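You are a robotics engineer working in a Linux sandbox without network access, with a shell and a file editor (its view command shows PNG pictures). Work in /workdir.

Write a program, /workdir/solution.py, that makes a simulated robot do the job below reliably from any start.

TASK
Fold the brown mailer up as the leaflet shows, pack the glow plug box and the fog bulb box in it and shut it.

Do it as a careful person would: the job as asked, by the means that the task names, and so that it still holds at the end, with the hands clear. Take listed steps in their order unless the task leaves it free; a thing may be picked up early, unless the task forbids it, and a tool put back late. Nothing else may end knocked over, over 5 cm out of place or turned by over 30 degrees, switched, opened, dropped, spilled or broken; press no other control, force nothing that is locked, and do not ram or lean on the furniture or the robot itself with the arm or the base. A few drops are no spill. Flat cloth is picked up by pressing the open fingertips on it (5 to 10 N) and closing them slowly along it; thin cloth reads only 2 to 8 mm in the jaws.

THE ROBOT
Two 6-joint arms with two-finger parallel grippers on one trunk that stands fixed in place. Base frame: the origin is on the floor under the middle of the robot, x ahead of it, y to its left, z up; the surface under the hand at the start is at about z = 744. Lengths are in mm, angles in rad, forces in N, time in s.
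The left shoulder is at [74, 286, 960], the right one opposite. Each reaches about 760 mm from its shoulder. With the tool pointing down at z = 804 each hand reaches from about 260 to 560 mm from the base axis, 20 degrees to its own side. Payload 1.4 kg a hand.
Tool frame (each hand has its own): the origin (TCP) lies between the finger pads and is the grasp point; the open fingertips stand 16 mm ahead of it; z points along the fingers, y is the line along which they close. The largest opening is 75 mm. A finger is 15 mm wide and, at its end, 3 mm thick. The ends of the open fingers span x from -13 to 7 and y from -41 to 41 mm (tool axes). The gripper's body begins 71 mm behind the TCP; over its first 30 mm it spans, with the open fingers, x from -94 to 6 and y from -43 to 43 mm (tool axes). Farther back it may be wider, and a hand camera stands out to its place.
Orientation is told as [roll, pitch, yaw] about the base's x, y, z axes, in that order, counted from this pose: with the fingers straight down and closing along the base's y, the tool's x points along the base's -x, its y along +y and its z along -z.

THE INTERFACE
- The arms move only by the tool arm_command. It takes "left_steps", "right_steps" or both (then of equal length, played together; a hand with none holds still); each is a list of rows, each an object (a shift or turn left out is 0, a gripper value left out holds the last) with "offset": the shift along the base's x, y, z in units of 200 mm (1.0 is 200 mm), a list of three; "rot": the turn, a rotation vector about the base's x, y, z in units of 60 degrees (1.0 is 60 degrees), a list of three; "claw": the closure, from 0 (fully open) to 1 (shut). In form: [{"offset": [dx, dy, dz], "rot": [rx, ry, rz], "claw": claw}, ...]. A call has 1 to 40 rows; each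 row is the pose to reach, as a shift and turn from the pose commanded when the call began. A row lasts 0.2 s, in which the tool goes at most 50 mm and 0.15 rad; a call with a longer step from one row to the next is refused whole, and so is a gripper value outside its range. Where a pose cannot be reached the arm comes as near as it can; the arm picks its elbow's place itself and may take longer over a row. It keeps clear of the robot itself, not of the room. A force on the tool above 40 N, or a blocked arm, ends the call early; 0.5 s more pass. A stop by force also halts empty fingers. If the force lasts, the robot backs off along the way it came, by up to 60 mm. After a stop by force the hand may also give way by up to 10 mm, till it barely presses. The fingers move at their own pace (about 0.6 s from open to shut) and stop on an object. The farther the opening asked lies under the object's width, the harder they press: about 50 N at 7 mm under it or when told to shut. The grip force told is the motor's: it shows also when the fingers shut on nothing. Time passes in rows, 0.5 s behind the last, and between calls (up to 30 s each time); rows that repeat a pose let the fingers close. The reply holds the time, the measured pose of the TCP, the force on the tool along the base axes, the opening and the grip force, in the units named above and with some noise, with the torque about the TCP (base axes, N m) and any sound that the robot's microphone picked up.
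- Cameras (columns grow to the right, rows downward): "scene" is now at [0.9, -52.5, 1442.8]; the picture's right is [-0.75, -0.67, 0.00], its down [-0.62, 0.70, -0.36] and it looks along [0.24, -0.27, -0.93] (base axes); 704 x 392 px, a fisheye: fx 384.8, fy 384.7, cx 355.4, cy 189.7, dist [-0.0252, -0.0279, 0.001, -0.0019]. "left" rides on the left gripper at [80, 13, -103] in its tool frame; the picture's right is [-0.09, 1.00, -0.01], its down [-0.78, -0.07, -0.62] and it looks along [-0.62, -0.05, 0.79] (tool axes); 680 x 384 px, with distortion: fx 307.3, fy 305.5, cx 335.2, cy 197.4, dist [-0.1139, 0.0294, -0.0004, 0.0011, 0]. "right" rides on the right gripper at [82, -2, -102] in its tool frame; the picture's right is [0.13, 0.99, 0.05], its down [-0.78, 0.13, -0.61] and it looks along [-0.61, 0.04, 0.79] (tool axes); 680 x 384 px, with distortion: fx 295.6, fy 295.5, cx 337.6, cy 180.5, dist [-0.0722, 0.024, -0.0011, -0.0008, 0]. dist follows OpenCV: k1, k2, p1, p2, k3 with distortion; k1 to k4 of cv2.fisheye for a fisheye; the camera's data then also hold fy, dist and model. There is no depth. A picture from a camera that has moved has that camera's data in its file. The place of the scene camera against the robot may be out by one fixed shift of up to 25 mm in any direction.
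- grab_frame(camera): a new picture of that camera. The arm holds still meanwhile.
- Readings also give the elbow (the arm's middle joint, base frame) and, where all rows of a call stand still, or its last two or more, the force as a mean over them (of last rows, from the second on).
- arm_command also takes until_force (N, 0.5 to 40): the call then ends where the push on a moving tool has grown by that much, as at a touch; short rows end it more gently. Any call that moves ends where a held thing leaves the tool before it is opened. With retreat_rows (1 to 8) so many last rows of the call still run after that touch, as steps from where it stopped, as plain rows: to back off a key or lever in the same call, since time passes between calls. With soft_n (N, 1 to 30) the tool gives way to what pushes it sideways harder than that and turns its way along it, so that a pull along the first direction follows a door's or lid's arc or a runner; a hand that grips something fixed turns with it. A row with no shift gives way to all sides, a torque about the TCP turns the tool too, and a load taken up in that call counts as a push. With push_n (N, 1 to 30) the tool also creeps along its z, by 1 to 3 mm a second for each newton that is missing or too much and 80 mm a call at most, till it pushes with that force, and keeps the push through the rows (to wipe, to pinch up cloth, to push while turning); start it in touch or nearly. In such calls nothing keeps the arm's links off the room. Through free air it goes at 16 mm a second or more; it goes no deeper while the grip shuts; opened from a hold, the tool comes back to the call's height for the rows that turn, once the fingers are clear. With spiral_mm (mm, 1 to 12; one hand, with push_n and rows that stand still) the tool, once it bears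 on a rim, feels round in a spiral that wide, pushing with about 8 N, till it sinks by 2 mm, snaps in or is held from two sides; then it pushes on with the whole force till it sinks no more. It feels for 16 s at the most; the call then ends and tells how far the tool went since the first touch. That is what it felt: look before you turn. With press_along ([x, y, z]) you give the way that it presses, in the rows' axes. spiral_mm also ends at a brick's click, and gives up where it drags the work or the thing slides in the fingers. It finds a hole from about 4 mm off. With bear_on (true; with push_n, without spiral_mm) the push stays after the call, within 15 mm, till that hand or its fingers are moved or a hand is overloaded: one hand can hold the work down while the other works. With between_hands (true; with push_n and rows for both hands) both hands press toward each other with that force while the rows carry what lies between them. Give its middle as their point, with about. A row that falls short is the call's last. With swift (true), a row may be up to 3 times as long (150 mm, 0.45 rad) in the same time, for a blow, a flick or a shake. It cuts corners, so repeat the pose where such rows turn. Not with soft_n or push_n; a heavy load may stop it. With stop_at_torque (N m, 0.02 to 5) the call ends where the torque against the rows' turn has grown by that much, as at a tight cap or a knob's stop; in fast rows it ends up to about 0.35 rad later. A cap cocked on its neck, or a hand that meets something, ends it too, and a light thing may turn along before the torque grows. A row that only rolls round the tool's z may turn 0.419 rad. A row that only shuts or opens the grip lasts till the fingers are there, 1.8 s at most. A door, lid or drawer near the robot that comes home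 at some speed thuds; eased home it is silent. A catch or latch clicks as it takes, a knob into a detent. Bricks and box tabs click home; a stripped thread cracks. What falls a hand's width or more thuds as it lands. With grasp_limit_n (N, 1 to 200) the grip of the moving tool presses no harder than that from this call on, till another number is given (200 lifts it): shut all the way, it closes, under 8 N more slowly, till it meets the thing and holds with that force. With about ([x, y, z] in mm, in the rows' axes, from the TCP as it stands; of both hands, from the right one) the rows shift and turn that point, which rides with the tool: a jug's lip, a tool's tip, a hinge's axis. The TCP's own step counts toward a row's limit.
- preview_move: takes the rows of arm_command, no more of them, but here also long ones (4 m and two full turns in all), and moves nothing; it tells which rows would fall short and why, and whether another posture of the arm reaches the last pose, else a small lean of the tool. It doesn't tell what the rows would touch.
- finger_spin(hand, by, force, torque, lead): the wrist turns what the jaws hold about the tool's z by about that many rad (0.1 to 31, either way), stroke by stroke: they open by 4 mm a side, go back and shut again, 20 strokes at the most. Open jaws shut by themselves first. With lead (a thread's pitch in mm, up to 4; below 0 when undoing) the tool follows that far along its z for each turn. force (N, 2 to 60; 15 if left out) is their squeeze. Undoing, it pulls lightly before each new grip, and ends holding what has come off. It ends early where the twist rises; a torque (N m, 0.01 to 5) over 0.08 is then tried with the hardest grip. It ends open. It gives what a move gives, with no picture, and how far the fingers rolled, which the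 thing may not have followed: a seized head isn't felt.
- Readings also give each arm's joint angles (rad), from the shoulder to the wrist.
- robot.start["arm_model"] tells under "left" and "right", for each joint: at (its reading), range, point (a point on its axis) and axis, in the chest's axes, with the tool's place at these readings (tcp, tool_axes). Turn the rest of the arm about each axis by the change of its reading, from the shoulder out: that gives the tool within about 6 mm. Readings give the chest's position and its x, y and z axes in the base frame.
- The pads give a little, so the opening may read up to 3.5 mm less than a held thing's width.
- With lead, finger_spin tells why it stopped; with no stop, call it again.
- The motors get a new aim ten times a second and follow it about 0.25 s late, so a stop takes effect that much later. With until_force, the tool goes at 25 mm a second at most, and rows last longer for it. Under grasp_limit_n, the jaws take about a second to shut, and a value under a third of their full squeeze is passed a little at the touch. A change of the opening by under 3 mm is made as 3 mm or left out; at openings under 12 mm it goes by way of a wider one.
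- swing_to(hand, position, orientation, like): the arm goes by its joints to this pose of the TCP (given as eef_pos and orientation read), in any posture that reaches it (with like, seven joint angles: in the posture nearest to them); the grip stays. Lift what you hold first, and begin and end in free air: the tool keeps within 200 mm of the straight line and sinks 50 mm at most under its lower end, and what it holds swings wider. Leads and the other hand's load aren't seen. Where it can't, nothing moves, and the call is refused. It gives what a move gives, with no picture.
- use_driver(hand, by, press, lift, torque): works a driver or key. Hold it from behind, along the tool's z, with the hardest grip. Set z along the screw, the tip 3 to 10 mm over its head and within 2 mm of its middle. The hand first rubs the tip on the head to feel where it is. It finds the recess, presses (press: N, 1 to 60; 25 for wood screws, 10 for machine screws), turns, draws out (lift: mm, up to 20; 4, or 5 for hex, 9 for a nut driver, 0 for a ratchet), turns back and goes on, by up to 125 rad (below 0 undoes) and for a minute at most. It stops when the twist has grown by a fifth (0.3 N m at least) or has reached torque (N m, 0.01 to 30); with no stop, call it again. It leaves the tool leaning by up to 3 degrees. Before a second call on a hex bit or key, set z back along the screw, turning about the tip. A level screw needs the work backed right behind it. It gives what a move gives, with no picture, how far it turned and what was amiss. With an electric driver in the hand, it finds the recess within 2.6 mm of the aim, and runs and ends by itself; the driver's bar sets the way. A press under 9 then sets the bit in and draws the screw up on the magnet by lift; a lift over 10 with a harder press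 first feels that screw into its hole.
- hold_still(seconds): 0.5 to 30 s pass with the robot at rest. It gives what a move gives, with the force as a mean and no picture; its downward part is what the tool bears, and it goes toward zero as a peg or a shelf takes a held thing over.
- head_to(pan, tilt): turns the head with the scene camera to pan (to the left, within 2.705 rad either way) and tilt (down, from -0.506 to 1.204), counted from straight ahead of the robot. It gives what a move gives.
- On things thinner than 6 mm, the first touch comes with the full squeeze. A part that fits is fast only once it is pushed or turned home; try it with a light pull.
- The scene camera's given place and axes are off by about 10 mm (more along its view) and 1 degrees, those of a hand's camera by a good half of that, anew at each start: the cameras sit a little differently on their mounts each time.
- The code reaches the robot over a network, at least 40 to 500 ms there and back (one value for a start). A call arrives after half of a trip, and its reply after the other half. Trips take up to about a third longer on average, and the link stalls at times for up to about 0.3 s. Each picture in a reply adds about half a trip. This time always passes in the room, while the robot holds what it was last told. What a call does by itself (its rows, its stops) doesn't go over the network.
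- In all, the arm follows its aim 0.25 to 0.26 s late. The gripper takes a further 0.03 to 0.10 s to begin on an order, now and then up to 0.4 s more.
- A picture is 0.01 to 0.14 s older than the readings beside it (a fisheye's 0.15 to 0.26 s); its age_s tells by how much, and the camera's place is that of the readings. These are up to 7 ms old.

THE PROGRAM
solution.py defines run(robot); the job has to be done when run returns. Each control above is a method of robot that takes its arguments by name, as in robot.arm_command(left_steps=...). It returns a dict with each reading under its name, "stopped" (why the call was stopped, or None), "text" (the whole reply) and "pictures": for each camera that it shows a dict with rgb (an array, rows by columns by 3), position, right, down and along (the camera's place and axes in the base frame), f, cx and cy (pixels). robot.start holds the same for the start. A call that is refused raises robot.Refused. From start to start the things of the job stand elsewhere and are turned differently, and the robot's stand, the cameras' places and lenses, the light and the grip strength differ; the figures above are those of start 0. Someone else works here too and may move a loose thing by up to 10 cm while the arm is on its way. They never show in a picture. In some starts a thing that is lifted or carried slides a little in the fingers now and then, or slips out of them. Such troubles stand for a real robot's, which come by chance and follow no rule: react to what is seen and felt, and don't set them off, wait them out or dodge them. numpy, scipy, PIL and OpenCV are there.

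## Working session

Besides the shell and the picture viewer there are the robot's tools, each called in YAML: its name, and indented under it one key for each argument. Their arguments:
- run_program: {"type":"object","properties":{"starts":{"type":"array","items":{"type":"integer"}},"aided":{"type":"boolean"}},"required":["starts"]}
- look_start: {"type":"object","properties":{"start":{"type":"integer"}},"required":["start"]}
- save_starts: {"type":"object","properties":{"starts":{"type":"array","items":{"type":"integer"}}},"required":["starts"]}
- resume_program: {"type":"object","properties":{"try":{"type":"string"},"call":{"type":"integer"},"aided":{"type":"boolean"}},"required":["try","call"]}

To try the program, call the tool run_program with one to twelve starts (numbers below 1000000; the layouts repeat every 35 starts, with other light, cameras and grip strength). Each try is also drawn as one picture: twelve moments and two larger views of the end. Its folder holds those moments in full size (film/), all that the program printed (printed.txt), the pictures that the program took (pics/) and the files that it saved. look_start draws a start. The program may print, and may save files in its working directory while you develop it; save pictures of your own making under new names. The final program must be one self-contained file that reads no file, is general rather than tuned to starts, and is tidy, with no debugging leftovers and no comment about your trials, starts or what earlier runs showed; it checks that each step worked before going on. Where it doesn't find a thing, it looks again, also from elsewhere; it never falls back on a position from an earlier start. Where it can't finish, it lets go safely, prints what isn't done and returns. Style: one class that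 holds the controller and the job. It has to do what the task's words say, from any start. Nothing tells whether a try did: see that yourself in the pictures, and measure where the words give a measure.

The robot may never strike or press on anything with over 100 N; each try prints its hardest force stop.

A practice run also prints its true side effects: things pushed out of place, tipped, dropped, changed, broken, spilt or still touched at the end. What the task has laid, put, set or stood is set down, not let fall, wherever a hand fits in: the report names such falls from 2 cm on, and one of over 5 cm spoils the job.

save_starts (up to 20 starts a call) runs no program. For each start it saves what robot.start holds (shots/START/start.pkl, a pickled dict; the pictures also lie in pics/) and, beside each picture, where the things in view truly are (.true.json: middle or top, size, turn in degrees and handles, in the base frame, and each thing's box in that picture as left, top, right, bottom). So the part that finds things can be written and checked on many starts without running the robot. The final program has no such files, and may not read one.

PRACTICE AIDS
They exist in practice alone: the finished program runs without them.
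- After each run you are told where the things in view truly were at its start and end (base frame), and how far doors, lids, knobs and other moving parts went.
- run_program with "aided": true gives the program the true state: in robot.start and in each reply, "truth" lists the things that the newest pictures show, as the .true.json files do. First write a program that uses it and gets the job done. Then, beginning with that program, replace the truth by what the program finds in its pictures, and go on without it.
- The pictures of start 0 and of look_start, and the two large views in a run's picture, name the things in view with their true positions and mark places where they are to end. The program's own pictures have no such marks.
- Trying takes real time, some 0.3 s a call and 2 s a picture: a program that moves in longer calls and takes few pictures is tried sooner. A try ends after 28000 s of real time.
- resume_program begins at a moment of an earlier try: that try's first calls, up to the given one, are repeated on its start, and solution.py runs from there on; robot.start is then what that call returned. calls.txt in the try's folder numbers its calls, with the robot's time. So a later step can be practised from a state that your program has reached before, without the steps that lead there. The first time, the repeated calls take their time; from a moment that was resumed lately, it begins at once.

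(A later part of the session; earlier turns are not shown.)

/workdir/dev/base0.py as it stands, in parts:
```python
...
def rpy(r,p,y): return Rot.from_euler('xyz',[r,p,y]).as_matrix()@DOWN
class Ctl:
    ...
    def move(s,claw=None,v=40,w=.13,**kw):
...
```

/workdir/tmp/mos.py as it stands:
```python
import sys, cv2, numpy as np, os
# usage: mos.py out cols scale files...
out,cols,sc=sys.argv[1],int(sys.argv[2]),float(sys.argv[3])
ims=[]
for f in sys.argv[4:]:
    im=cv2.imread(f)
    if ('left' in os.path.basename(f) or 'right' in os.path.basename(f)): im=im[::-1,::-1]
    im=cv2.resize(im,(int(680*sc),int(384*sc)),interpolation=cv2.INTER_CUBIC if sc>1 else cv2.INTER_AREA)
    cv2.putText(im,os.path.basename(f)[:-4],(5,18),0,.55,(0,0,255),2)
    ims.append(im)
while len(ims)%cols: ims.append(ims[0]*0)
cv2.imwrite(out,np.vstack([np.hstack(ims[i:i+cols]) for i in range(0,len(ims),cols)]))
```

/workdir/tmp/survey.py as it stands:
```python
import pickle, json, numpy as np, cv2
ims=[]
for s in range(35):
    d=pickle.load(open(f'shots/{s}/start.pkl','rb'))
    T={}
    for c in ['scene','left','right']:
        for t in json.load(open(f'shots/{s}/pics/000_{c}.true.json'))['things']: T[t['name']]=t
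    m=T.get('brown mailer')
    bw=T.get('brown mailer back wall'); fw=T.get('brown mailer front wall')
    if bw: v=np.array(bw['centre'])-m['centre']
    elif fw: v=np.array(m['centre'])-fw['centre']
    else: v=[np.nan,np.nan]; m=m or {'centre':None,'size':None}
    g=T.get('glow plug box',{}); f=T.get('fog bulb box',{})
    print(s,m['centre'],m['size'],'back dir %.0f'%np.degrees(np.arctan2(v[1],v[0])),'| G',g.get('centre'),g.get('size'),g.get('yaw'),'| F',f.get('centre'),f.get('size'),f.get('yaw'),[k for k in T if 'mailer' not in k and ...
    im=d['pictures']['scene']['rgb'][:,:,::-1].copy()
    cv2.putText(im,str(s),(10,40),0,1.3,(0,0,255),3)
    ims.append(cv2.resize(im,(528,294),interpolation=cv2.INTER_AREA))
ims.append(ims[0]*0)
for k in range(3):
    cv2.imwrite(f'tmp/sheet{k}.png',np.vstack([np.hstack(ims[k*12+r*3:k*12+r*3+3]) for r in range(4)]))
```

View /workdir/tmp/a.png

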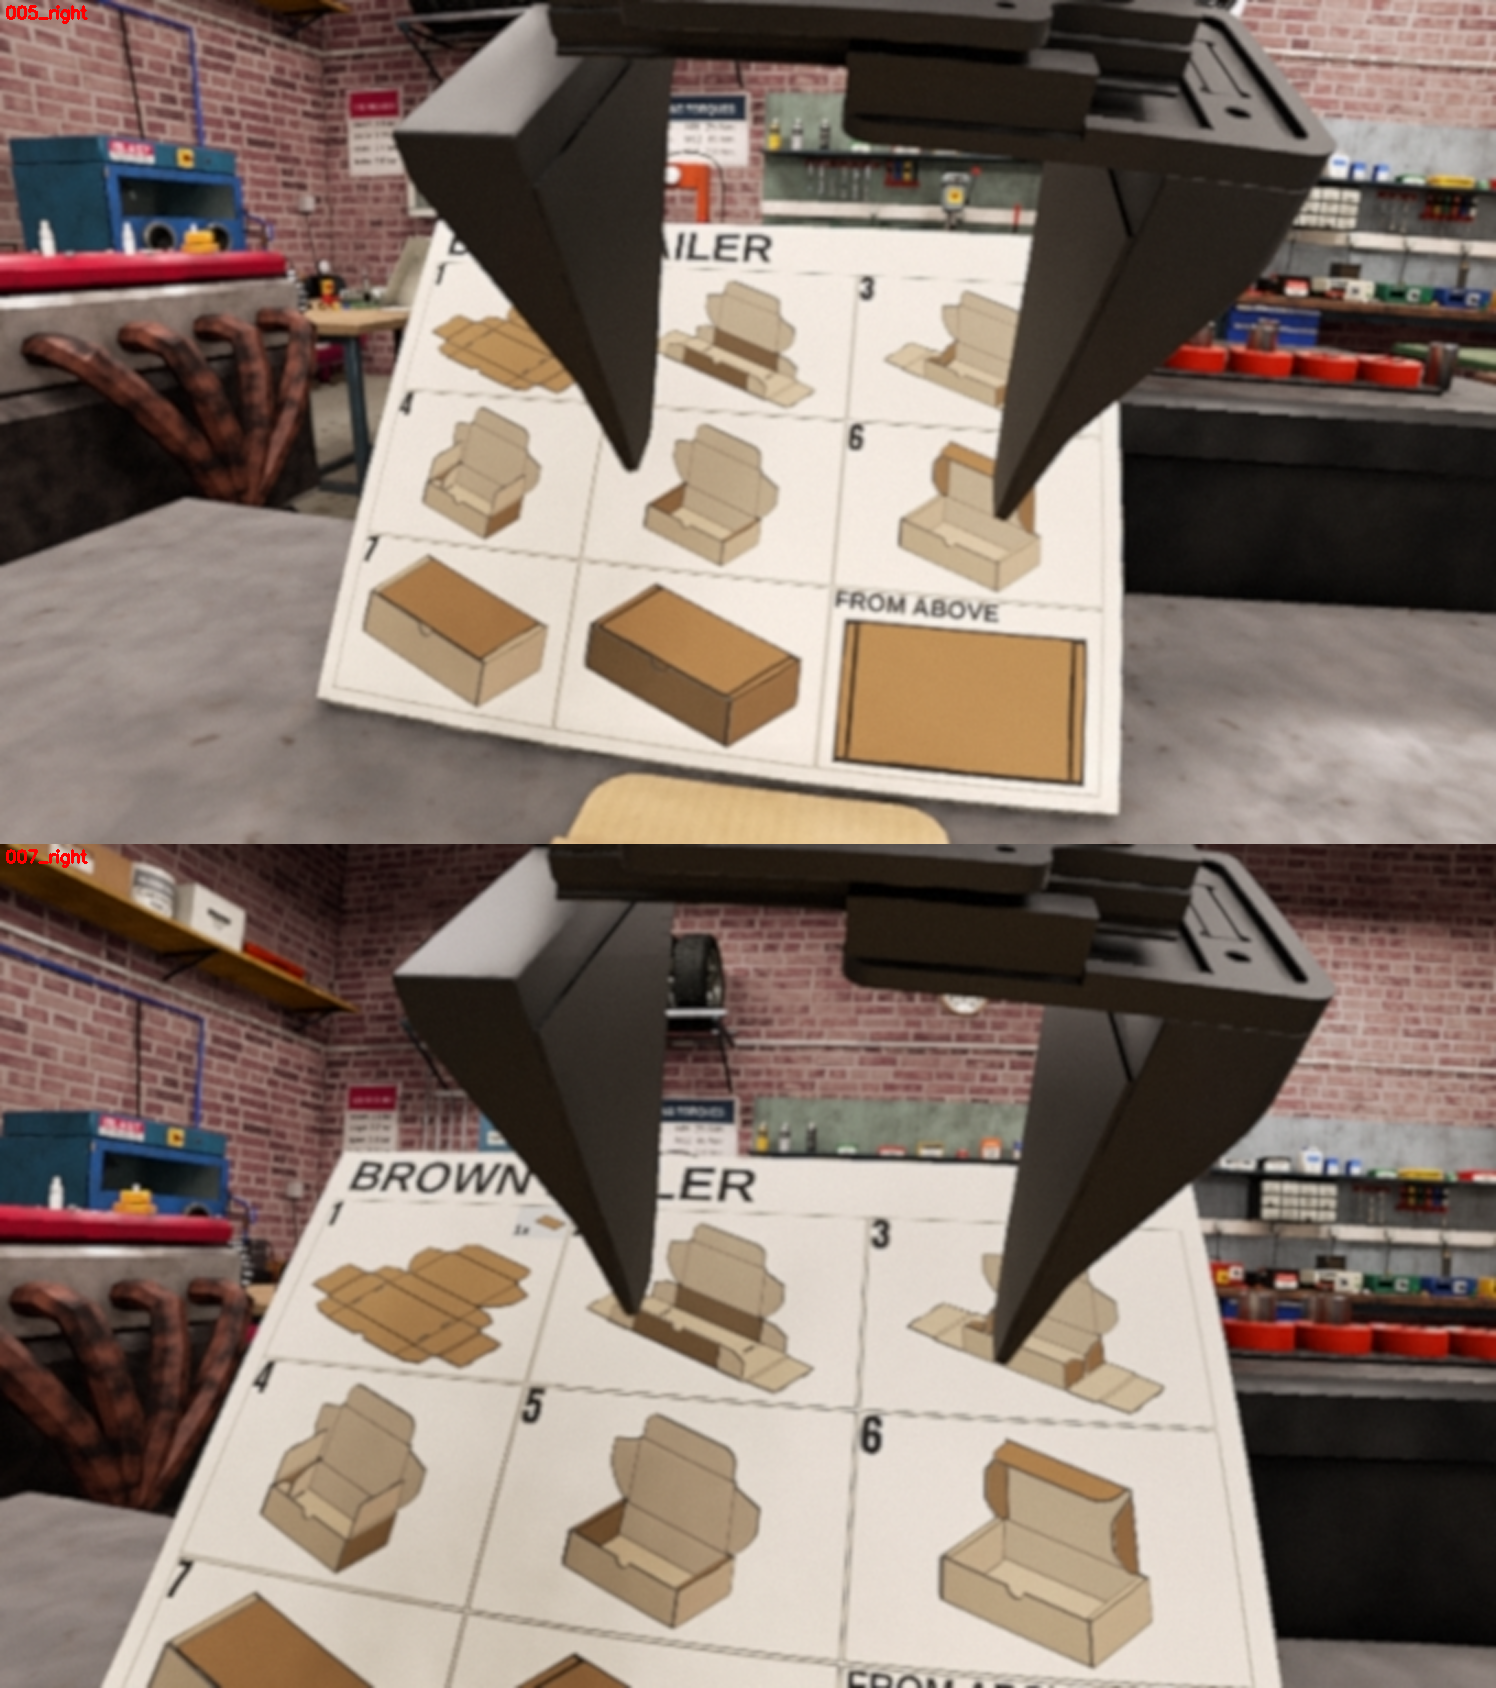

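```bash
cd /workdir
cat dev/base0.py > solution.py; cat >> solution.py <<'E'
def run(robot):
    c=Ctl(robot)
    c.move(left=([300,330,980],rpy(0,0,0)),right=([300,-380,980],rpy(0,0,0)))
    r=robot.head_to(pan=-0.1,tilt=1.0)
    r=robot.grab_frame(camera='scene')
    for p,o in [([400,-73,900],(0,0.35,0)),([480,-73,900],(0,0.3,0)),([560,-73,840],(0,0,0)),([440,-200,820],(0,.2,0)),([380,-150,820],(0,.2,0)),([440,0,820],(0,.2,0))]:
        c.move(right=(p,rpy(*o)))
        print([l for l in c.last['text'].split('\n') if not l.startswith(('left','right_','chest','head'))])
        robot.hold_still(seconds=1)
        robot.grab_frame(camera='right')
    c.move(right=([440,-100,820],rpy(0,0,0)),claw=1)
    robot.grab_frame(camera='right')
    r=robot.preview_move(right_steps=[{'offset':[0,0,0]}]); print(r)
    r=robot.preview_move(right_steps=[{'offset':[2,0,0]}]); print(r)
    # the left camera looks at the right hand
    c.move(right=([440,-40,820],rpy(0,0,0)),left=([440,130,840],rpy(0,-0.7,-1.57)))
    robot.grab_frame(camera='left')
    c.move(right=([440,-40,820],rpy(0,0,1.57)))
    robot.grab_frame(camera='left')
    c.move(right=([440,-40,820],rpy(0,0,1.57)),claw=0)
    robot.grab_frame(camera='left')
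    c.move(right=([440,-60,820],rpy(0,0,-1.2)),claw=1)
    robot.grab_frame(camera='left')
    robot.grab_frame(camera='scene')
    c.move(right=([440,-300,900],rpy(0,0,0)))
    c.move(right=([700,-400,900],rpy(0,0,0)))
    print(c.last['text'],c.last.keys())
    c.move(right=([440,-300,900],rpy(0,0,0)))
    print(c.last['text'])
E
```

```text
(no output)
```

run_program:
  starts: [10]

```text
start 10: the program ran to its end; ended at 48 s after 37 calls; force stops 0; side effects: none; picture: runs/005_start10/film.png
truly, at the start (base frame, mm): brown mailer middle [429.0, -73.0, 749.0], turned -90.0 degrees; glow plug box middle [341.0, -331.0, 760.0], turned 115.0 degrees; brown mailer inside top [433.0, -73.0, 751.0], turned -90.0 degrees; fog bulb box middle [407.0, 386.0, 761.0], turned -118.0 degrees; brown mailer right front ear middle [348.0, -193.0, 749.0], turned to -0.0 degrees (shut 90.0, open 0.0); brown mailer left front ear middle [347.0, 46.0, 749.0], turned to -0.0 degrees (shut 90.0, open 0.0); brown mailer right outer wall middle [430.0, -198.0, 749.0], turned to -0.0 degrees (shut 90.0, open 0.0); brown mailer right wall top middle [430.0, -228.0, 749.0], turned to 0.0 degrees (shut 90.0, open 0.0); brown mailer right inner wall middle [430.0, -258.0, 749.0], turned to 0.0 degrees (shut 90.0, open 0.0); brown mailer left inner wall middle [429.0, 111.0, 749.0], turned to 0.0 degrees (shut 90.0, open 0.0); brown mailer left wall top middle [429.0, 81.0, 749.0], turned to 0.0 degrees (shut 90.0, open 0.0); brown mailer left outer wall middle [429.0, 52.0, 749.0], turned to -0.0 degrees (shut 90.0, open 0.0); brown mailer front wall middle [347.0, -74.0, 749.0], turned to 0.0 degrees (shut 90.0, open 0.0); brown mailer right back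 ear middle [511.0, -193.0, 749.0], turned to 0.0 degrees (shut 90.0, open 0.0); brown mailer left back ear middle [511.0, 46.0, 749.0], turned to 0.0 degrees (shut 90.0, open 0.0); brown mailer back wall middle [512.0, -73.0, 749.0], turned to -0.0 degrees (shut 90.0, open 0.0)
truly, at the end (base frame, mm): brown mailer middle [429.0, -73.0, 749.0], turned -90.0 degrees; glow plug box middle [341.0, -331.0, 760.0], turned 115.0 degrees; brown mailer inside top [433.0, -73.0, 751.0], turned -90.0 degrees; fog bulb box middle [407.0, 386.0, 761.0], turned -118.0 degrees; brown mailer left inner wall middle [429.0, 111.0, 749.0], turned to 0.0 degrees (shut 90.0, open 0.0); brown mailer left wall top middle [429.0, 81.0, 749.0], turned to 0.0 degrees (shut 90.0, open 0.0); brown mailer left outer wall middle [429.0, 52.0, 749.0], turned to -0.0 degrees (shut 90.0, open 0.0); brown mailer left back ear middle [511.0, 46.0, 749.0], turned to 0.0 degrees (shut 90.0, open 0.0); brown mailer left front ear middle [347.0, 46.0, 749.0], turned to -0.0 degrees (shut 90.0, open 0.0); brown mailer left lid wing middle [595.0, 33.0, 749.0], turned to 0.0 degrees (shut 90.0, open 0.0); brown mailer back wall middle [512.0, -73.0, 749.0], turned to -0.0 degrees (shut 90.0, open 0.0); brown mailer right front ear middle [348.0, -193.0, 749.0], turned to -0.0 degrees (shut 90.0, open 0.0); brown mailer front wall middle [347.0, -74.0, 749.0], turned to 0.0 degrees (shut 90.0, open 0.0); brown mailer right inner wall middle [430.0, -258.0, 749.0], turned to 0.0 degrees (shut 90.0, open 0.0); brown mailer right wall top middle [430.0, -228.0, 749.0], turned to 0.0 degrees (shut 90.0, open 0.0); brown mailer lid middle [594.0, -73.0, 749.0], turned to -0.0 degrees (shut 90.0, open 0.0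)
truly, parts that move: brown mailer right front ear turns from 90 (shut) to 0 (open) degrees: -0 at the start, -0 to -0 on the way, -0 at the end; brown mailer left front ear turns from 90 (shut) to 0 (open) degrees: -0 at the start, -0 to -0 on the way, -0 at the end; brown mailer right outer wall turns from 90 (shut) to 0 (open) degrees: -0 at the start, -0 to -0 on the way, -0 at the end; brown mailer right wall top turns from 90 (shut) to 0 (open) degrees: 0 at the start, 0 to 0 on the way, 0 at the end; brown mailer right inner wall turns from 90 (shut) to 0 (open) degrees: 0 at the start, 0 to 0 on the way, 0 at the end; brown mailer left inner wall turns from 90 (shut) to 0 (open) degrees: 0 at the start, 0 to 0 on the way, 0 at the end; brown mailer left wall top turns from 90 (shut) to 0 (open) degrees: 0 at the start, 0 to 0 on the way, 0 at the end; brown mailer left outer wall turns from 90 (shut) to 0 (open) degrees: -0 at the start, -0 to -0 on the way, -0 at the end
 cmd [ 700. -400.  900.] err [-198.9  -28.    16.3] [-0.4 -2.8 -0.6] F [-3.9, 0.1, -1.2] None t 46.2 []
time_s: 46.2
left_eef_pos: [437.8, 132.7, 840.1]
left_orientation: [-0.01, -0.688, -1.552]
left_wrist_force: [-1.7, 0.5, 0.4]
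left_torque: [0.01, 0.05, 0.05]
left_gripper_width: 75.0
left_finger_force: 0.2
left_joint angles: [0.248, 0.527, 0.0, 1.775, 0.637, 0.908, -1.237]
left_elbow: [208.1, 262.0, 1188.0]
right_eef_pos: [501.1, -428.0, 916.3]
right_orientation: [-0.007, -0.049, -0.011]
right_wrist_force: [-3.9, 0.1, -1.2]
right_torque: [-0.03, -0.01, -0.03]
right_gripper_width: 0.0
right_finger_force: 36.1
right_joint angles: [-0.26, 1.025, 0.0, 0.543, 1.527, 1.566, -0.25]
right_elbow: [296.9, -362.9, 1097.0]
right hand out of reach, approached as far as the arm can: row 5 (row 5: joint 4 at its end (1 is at the shoulder); short by 31.0 mm and 0.0 rad)
right joints allow a turn about the tool's z of: [2.269, -1.745]
chest position: [-0.0, 0.1, 960.1]
chest axes: [[1.0, 0.0, 0.0], [0.0, 1.0, 0.0], [0.0, 0.0, 1.0]]
head pan, tilt: [-0.098, 0.998] dict_keys(['stopped', 'text', 'time_s', 'left_eef_pos', 'left_orientation', 'left_wrist_force', 'left_torque', 'left_gripper_width', 'left_finger_force', 'left_joint angles', 'left_elbow', 'right_eef_pos', 'right_orientation', 'right_wrist_force', 'right_torque', 'right_gripper_width', 'right_finger_force', 'right_joint angles', 'right_elbow', 'right hand out of reach, approached as far as the arm can', "right joints allow a turn about the tool's z of", 'chest position', 'chest axes', 'head pan, tilt', 'pictures'])
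right cmd [ 440. -300.  900.] err [-199.6  -26.5   14.3] [ 0.  -2.3  0.7] F [0.3, 0.0, 0.8] None t 48.3 []
time_s: 48.3
left_eef_pos: [437.8, 132.6, 840.2]
left_orientation: [-0.01, -0.689, -1.552]
left_wrist_force: [-1.8, 0.0, 0.4]
left_torque: [0.02, 0.06, 0.07]
left_gripper_width: 75.0
left_finger_force: 0.1
left_joint angles: [0.248, 0.527, 0.0, 1.775, 0.637, 0.908, -1.237]
left_elbow: [208.1, 262.0, 1188.0]
right_eef_pos: [240.4, -326.5, 914.3]
right_orientation: [0.0, -0.04, 0.012]
right_wrist_force: [0.3, 0.0, 0.8]
right_torque: [0.0, -0.02, 0.04]
right_gripper_width: 0.0
right_finger_force: 36.8
right_joint angles: [-0.119, -0.183, 0.0, 2.248, 1.037, 1.566, -0.131]
right_elbow: [31.9, -297.0, 1220.1]
right joints allow a turn about the tool's z of: [2.269, -2.094]
chest position: [-0.0, 0.1, 960.1]
chest axes: [[1.0, 0.0, 0.0], [0.0, 1.0, 0.0], [0.0, 0.0, 1.0]]
head pan, tilt: [-0.098, 0.998]
```

```bash
cd /workdir; P=runs/005_start10/pics; head -30 runs/005_start10/printed.txt | cut -c1-600; ls $P/*.png | tail -n +4 | xargs -n1 basename | tr '\n' ' '; python3 tmp/mos.py tmp/a.png 2 1.15 $(ls $P/*.png | tail -n +4 | head -8); python3 tmp/mos.py tmp/b.png 2 1.15 $(ls $P/*.png | tail -n +12 | head -6)
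```

```text
left cmd [300. 330. 980.] err [ 1.9 -2.2 -1.2] [0.2 0.1 1.8] F [0.7, 0.7, -1.3] None t 1.9 []
right cmd [ 300. -380.  980.] err [ 1.   0.9 -1.5] [-0.2 -0.4 -1.3] F [-0.6, 0.5, -1.1] None t 1.9 []
right cmd [400. -73. 900.] err [-18.7 -65.7  15.5] [-0.1 -5.2  0.7] F [-3.5, -0.9, 0.3] None t 5.9 []
['time_s: 5.9', 'right hand out of reach, approached as far as the arm can: row 8 (row 8: joint 4 at its end (1 is at the shoulder); short by 33.0 mm and 0.035 rad)', "right joints allow a turn about the tool's z of: [1.745, -2.443]"]
right cmd [480. -73. 900.] err [-95.6 -65.8  14.9] [ 0.  -2.3  0.2] F [-3.9, -0.5, -1.2] None t 8.8 []
['time_s: 8.8', 'right hand out of reach, approached as far as the arm can: row 1 (row 1: joint 4 at its end (1 is at the shoulder); short by 36.0 mm and 0.017 rad)', "right joints allow a turn about the tool's z of: [1.745, -2.443]"]
right cmd [560. -73. 840.] err [-105.3  -64.8   18.1] [ 0.5 -0.3 -0.5] F [-0.1, -0.1, 0.3] None t 12.1 []
['time_s: 12.1', "right joints allow a turn about the tool's z of: [1.745, -2.443]"]
right cmd [ 440. -200.  820.] err [-100.9  -64.8   15.8] [-0.4 -1.1 -1.1] F [1.2, 0.2, -0.4] None t 15.8 []
['time_s: 15.8', "right joints allow a turn about the tool's z of: [1.92, -2.269]"]
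right cmd [ 380. -150.  820.] err [-101.2  -69.1   17. ] [-0.2 -1.   1.1] F [0.9, 0.7, -0.7] None t 18.9 []
['time_s: 18.9', "right joints allow a turn about the tool's z of: [1.745, -2.443]"]
right cmd [440.   0. 820.] err [-94.1 -65.7  15.2] [ 0.8 -3.3  0.8] F [-1.4, -1.6, 0.1] None t 22.6 []
['time_s: 22.6', "right joints allow a turn about the tool's z of: [1.396, -2.793]"]
right cmd [ 440. -100.  820.] err [-100.9  -65.4   14.9] [ 0.3 -1.4 -0.6] F [2.1, 0.9, -1.3] None t 26.4 []
{'stopped': None, 'text': 'every row is in reach', 'every row is in reach': '', 'pictures': {}}
{'stopped': None, 'text': "right hand would fall short: row 1 (row 1: the arm can't take that pose from this posture; short by 212.0 mm and 0.0 rad; no clear posture reaches the last pose from here)", 'right hand would fall short': "row 1 (row 1: the arm can't take that pose from this posture; short by 212.0 mm and 0.0 rad; no clear posture reaches the last pose from here)", 'pictures': {}}
left cmd [440. 130. 840.] err [-2.8  4.2 -0.1] [1.2 1.1 1.7] F [-1.5, 0.1, 0.2] None t 30.4 []
right cmd [440. -40. 820.] err [-97.4 -64.7  16. ] [ 0.8 -2.3  0.3] F [-1.3, -1.3, 0.5] None t 30.4 []
right cmd [440. -40. 820.] err [-99.  -67.3  14.1] [ 1.2  0.2 -1.7] F [2.3, 1.4, -0.6] None t 34.0 []
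right cmd [440. -40. 820.] err [-99.  -67.7  14. ] [ 1.4  0.3 -0.6] F [2.0, 0.9, -1.1] None t 35.6 []
right cmd [440. -60. 820.] err [-100.5  -65.1   14.4] [-1.5 -0.3  1.8] F [1.6, 1.2, 0.0] None t 41.0 []
right cmd [ 440. -300.  900.] err [-95.9 -65.4  14.5] [-0.4 -2.5 -2.2] F [-1.1, 0.0, -0.2] None t 44.3 []
right cmd [ 700. -400.  900.] err [-198.9  -28.    16.3] [-0.4 -2.8 -0.6] F [-3.9, 0.1, -1.2] None t 46.2 []
time_s: 46.2
left_eef_pos: [437.8, 132.7, 840.1]
left_orientation: [-0.01, -0.688, -1.552]
left_wrist_force: [-1.7, 0.5, 0.4]
left_torque: [0.01, 0.05, 0.05]
left_gripper_width: 75.0
003_scene.png 006_right.png 010_right.png 013_right.png 017_right.png 021_right.png 024_right.png 027_right.png 031_left.png 034_left.png 036_left.png 039_left.png 040_scene.png 
```

View /workdir/tmp/a.png

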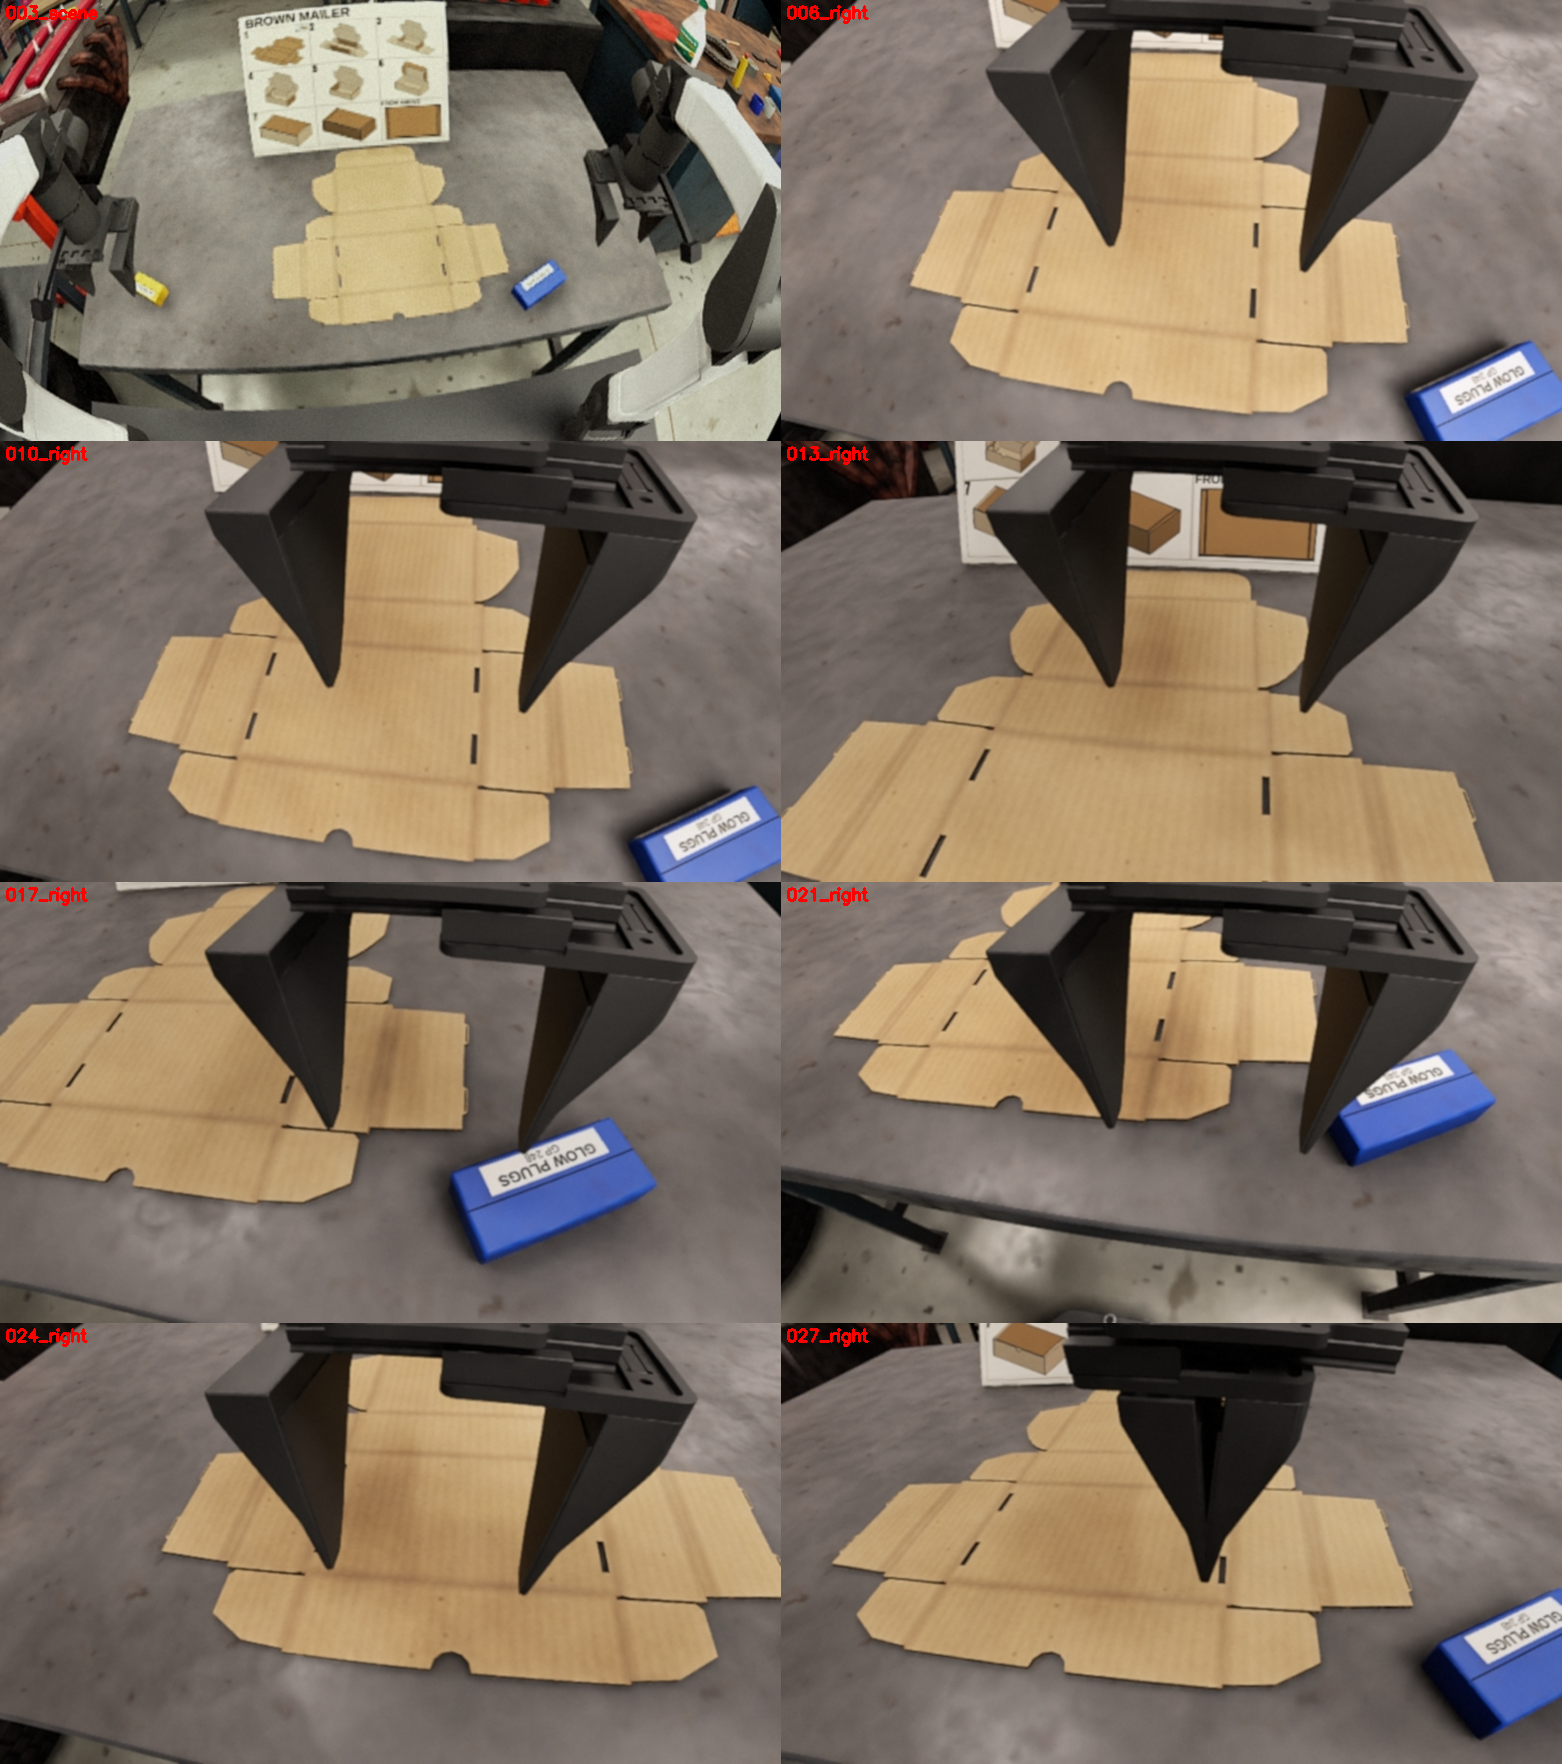

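View /workdir/tmp/b.png

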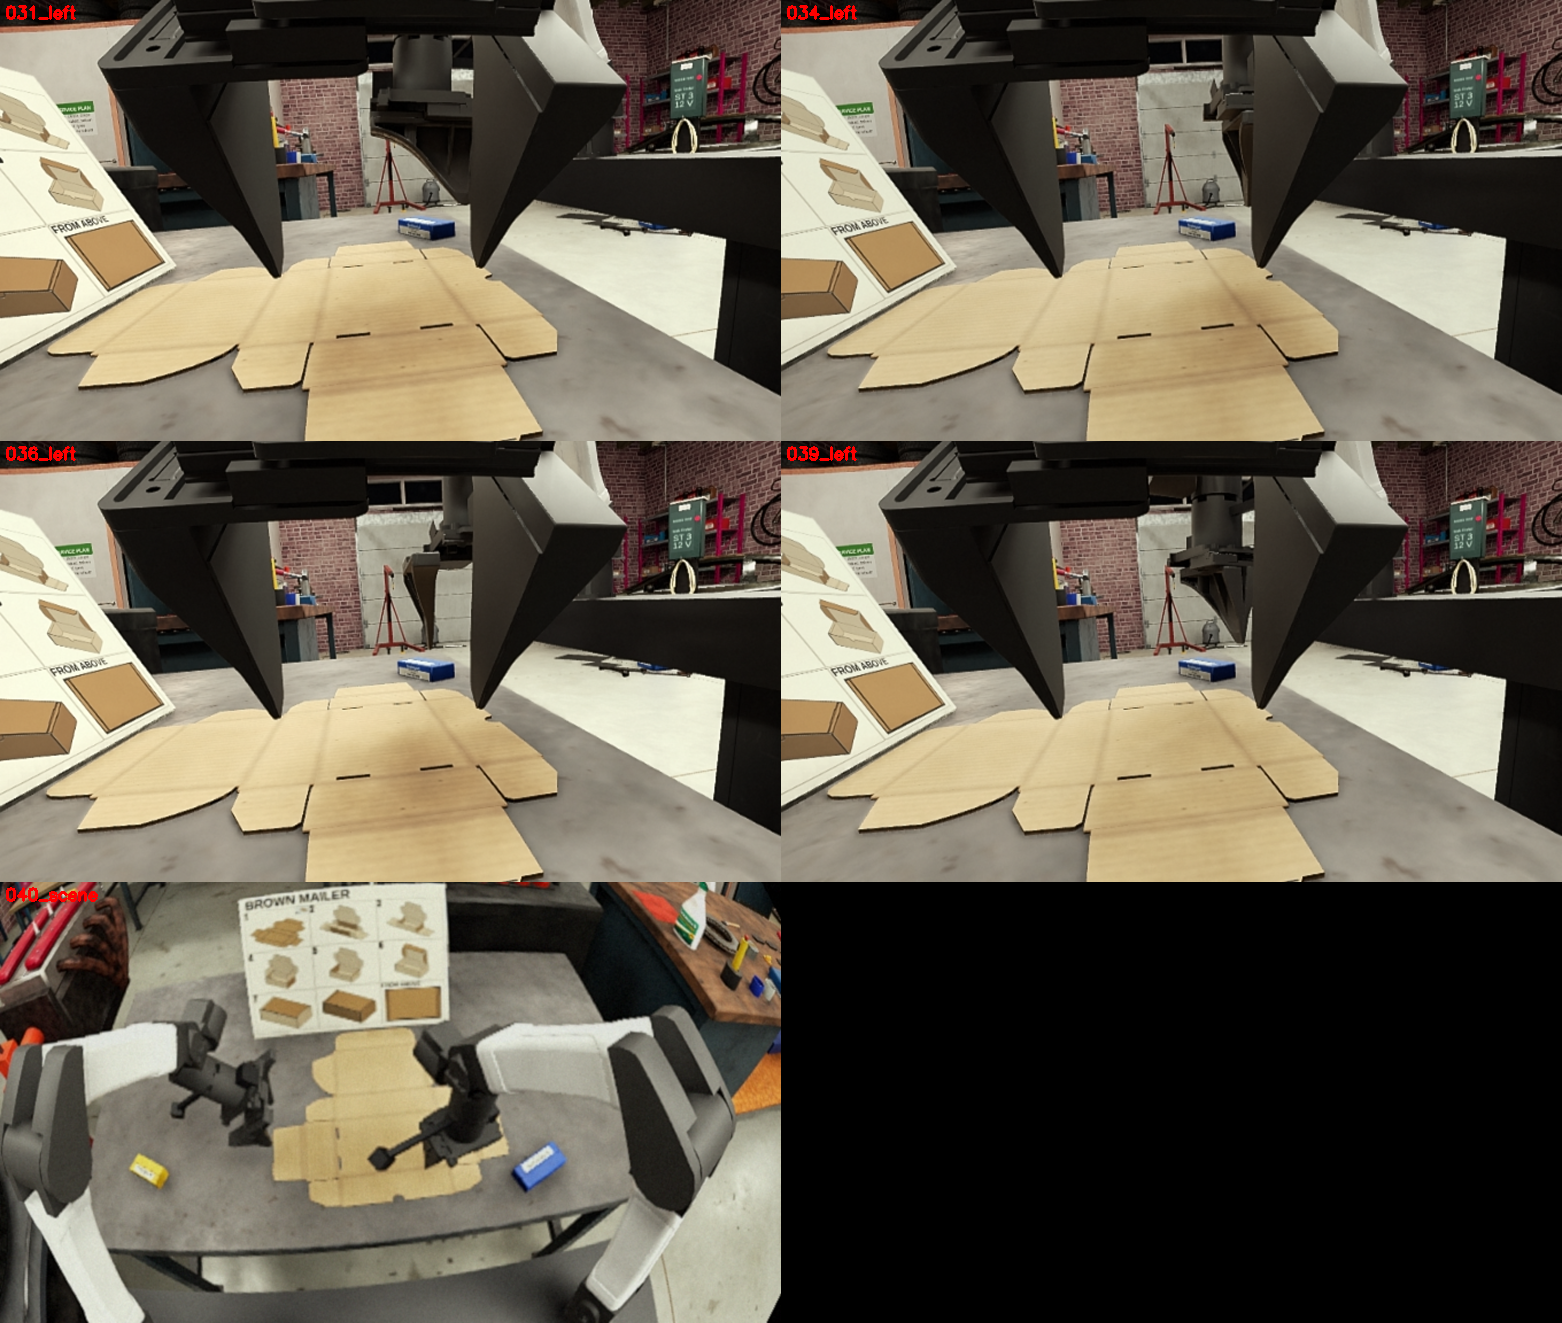

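```bash
cd /workdir; python3 -c "import mujoco" ; pip list 2>/dev/null | head -50; which gcc g++; python3 - <<'E'
import pickle, numpy as np
from scipy.spatial.transform import Rotation as Rot
np.set_printoptions(precision=2,suppress=True,linewidth=150)
for h in ['left','right']:
    acc=[]
    for s in range(35):
        d=pickle.load(open(f'shots/{s}/start.pkl','rb')); m=d['arm_model'][h]
        q0=np.array([0,0,0,np.pi/2,np.pi/2,np.pi/2,0])
        R=np.eye(3); t=np.zeros(3); P=[];A=[]
        for i in range(7):
            p=np.array(m['point'][i]); a=np.array(m['axis'][i])
            P.append(R@p+t); A.append(R@a)
            Ri=Rot.from_rotvec(a*(q0[i]-m['at'][i])).as_matrix(); ti=p-Ri@p
            t=R@ti+t; R=R@Ri
        acc.append(np.vstack([P,A,R@m['tcp']+t,(R@np.array(m['tool_axes']).T)]))
    acc=np.array(acc); print(h); print(np.hstack([acc.mean(0),acc.std(0)]))
E
```

```text
left
[[ 60.   300.   -40.9    0.     0.     0.  ]
 [ 79.99 299.98  -0.     0.03   0.03   0.  ]
 [ 79.99 299.98  -0.     0.03   0.03   0.  ]
 [ 80.   299.97 264.     0.03   0.03   0.03]
 [325.   299.97 324.01   0.03   0.03   0.03]
 [364.5  300.   250.01   0.04   0.03   0.03]
 [325.   300.   214.71   0.03   0.03   0.03]
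 [  0.     0.    -1.     0.     0.     0.  ]
 [  0.     1.     0.     0.     0.     0.  ]
 [  0.     0.     0.     0.     0.     0.  ]
 [  0.     1.     0.     0.     0.     0.  ]
 [  0.     1.     0.     0.     0.     0.  ]
 [  1.    -0.     0.     0.     0.     0.  ]
 [  0.     0.     1.     0.     0.     0.  ]
 [281.   300.    83.71   0.04   0.04   0.03]
 [ -1.     0.    -0.     0.     0.     0.  ]
 [  0.     1.    -0.     0.     0.     0.  ]
 [ -0.    -0.    -1.     0.     0.     0.  ]]
right
[[  60.   -300.    -40.9     0.      0.      0.  ]
 [  80.   -299.97   -0.      0.03    0.03    0.  ]
 [  80.   -299.97   -0.      0.03    0.03    0.  ]
 [  80.   -299.97  263.99    0.04    0.03    0.02]
 [ 325.   -299.97  324.      0.03    0.03    0.04]
 [ 364.5  -300.    250.      0.03    0.03    0.03]
 [ 325.   -300.    214.7     0.03    0.03    0.04]
 [   0.      0.      1.      0.      0.      0.  ]
 [  -0.      1.      0.      0.      0.      0.  ]
 [   0.      0.      0.      0.      0.      0.  ]
 [  -0.      1.      0.      0.      0.      0.  ]
 [  -0.      1.     -0.      0.      0.      0.  ]
 [  -1.     -0.      0.      0.      0.      0.  ]
 [  -0.      0.     -1.      0.      0.      0.  ]
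 [ 281.   -300.     83.7     0.03    0.03    0.04]
 [  -1.      0.     -0.      0.      0.      0.  ]
 [   0.      1.      0.      0.      0.      0.  ]
 [   0.      0.     -1.      0.      0.      0.  ]]which: no gcc in (/usr/local/sbin:/usr/local/bin:/usr/sbin:/usr/bin:/sbin:/bin)
which: no g++ in (/usr/local/sbin:/usr/local/bin:/usr/sbin:/usr/bin:/sbin:/bin)
```

```bash
cd /workdir; python3 - <<'E'
import importlib, sys
print(sys.version)
for m in ['mujoco','matplotlib','numba','torch','sklearn','trimesh','shapely']:
    try:
        x=importlib.import_module(m); print(m,getattr(x,'__version__',''))
    except Exception as e: print(m,'no')
E
```

```text
3.13.15 (main, Aug  5 2026, 12:25:43) [GCC 15.3.0]
mujoco 3.10.0
matplotlib no
numba no
torch no
sklearn no
trimesh no
shapely no
```

```bash
cd /workdir; cat > dev/geo.py <<'E'
import numpy as np, cv2, json
from scipy.spatial.transform import Rotation as Rot
DOWN=np.diag([-1.,1.,-1.])
def rpy(r,p,y): return Rot.from_euler('xyz',[r,p,y]).as_matrix()@DOWN
def load(path):
    d=json.load(open(path[:-4]+'.json')); d['rgb']=cv2.imread(path)[:,:,::-1].copy(); return d
def K(d): return np.array([[d['f'],0,d['cx']],[0,d['fy'],d['cy']],[0,0,1.]])
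def camT(d):
    T=np.eye(4); M=np.array([d['right'],d['down'],d['along']]).T; u,_,v=np.linalg.svd(M); T[:3,:3]=u@v; T[:3,3]=d['position']; return T
def proj(d,T,P):
    c=(np.asarray(P,float)-T[:3,3])@T[:3,:3]; z=np.maximum(c[...,2],1e-3); x=c[...,0]/z; y=c[...,1]/z; k=d['dist']
    if d['model']=='fisheye':
        r=np.hypot(x,y)+1e-12; t=np.arctan(r); t2=t*t; s=t*(1+t2*(k[0]+t2*(k[1]+t2*(k[2]+t2*k[3]))))/r; x,y=x*s,y*s
    else:
        r2=x*x+y*y; s=1+r2*(k[0]+r2*(k[1]+r2*k[4])); x,y=x*s+2*k[2]*x*y+k[3]*(r2+2*x*x),y*s+k[2]*(r2+2*y*y)+2*k[3]*x*y
    return np.stack([d['f']*x+d['cx'],d['fy']*y+d['cy']],-1)
E
cat > tmp/rect.py <<'E'
import sys; sys.path.insert(0,'dev')
from geo import *
d=load('runs/005_start10/pics/010_right.png')
# hand-picked in the upright mosaic (scale 1.15, y offset 441)
px=np.array([[171,636],[129,733],[613,668],[630,788],[236,758],[478,789],[482,650],[277,637]],float)
px[:,1]-=441; px=(px+.5)/1.15-.5; px=np.array([679,383])-px
P=np.array([[52,209,0],[-52,209,0],[52,-209,0],[-52,-209,0],[-57,96,0],[-57,-96,0],[57,-96,0],[57,96,0]],float)
ok,rv,tv=cv2.solvePnP(P,px,K(d),np.array(d['dist']))
T=np.eye(4); T[:3,:3]=cv2.Rodrigues(rv)[0]; T[:3,3]=tv.ravel(); T=np.linalg.inv(T)
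print(proj(d,T,P)-px); print(T[:3,3]+[429.3,-73.3,750.7],d['position']); print(np.degrees(Rot.from_matrix(T[:3,:3]@camT(d)[:3,:3].T).as_rotvec()))
s=3
xs=280-np.arange(410*s)/s; ys=230-np.arange(460*s)/s
G=np.stack(np.broadcast_arrays(xs[:,None],ys[None],0.),-1)
uv=proj(d,T,G).astype(np.float32)
im=cv2.remap(d['rgb'][:,:,::-1],uv,None,cv2.INTER_CUBIC)
for x in range(-120,281,20):
    cv2.putText(im,str(x),(0,(280-x)*s),0,.4,(255,255,255))
    for y in range(-220,221,20): cv2.circle(im,((230-y)*s,(280-x)*s),1,(255,0,0),-1)
for y in range(-220,221,20): cv2.putText(im,str(y),((230-y)*s-10,1225),0,.4,(255,255,255))
cv2.imwrite('tmp/a.png',im)
E
python3 tmp/rect.py
```

```text
[[-7.67517986e-01  6.07164107e-01]
 [ 8.52093170e-01 -8.77382105e-01]
 [-2.26490073e-01  1.40637974e+00]
 [ 1.12700453e-01 -2.12654707e+00]
 [-1.20565915e+00  7.51918297e-01]
 [-2.64746604e-03  2.67481264e+00]
 [-4.63528940e-01 -1.81550517e+00]
 [ 1.77703483e+00 -7.49732359e-01]]
[ 321.60169628 -141.60524247 1037.76628917] [332.4, -143.0, 1031.9]
[ 0.42755921 -2.55093878 -2.7807995 ]
```

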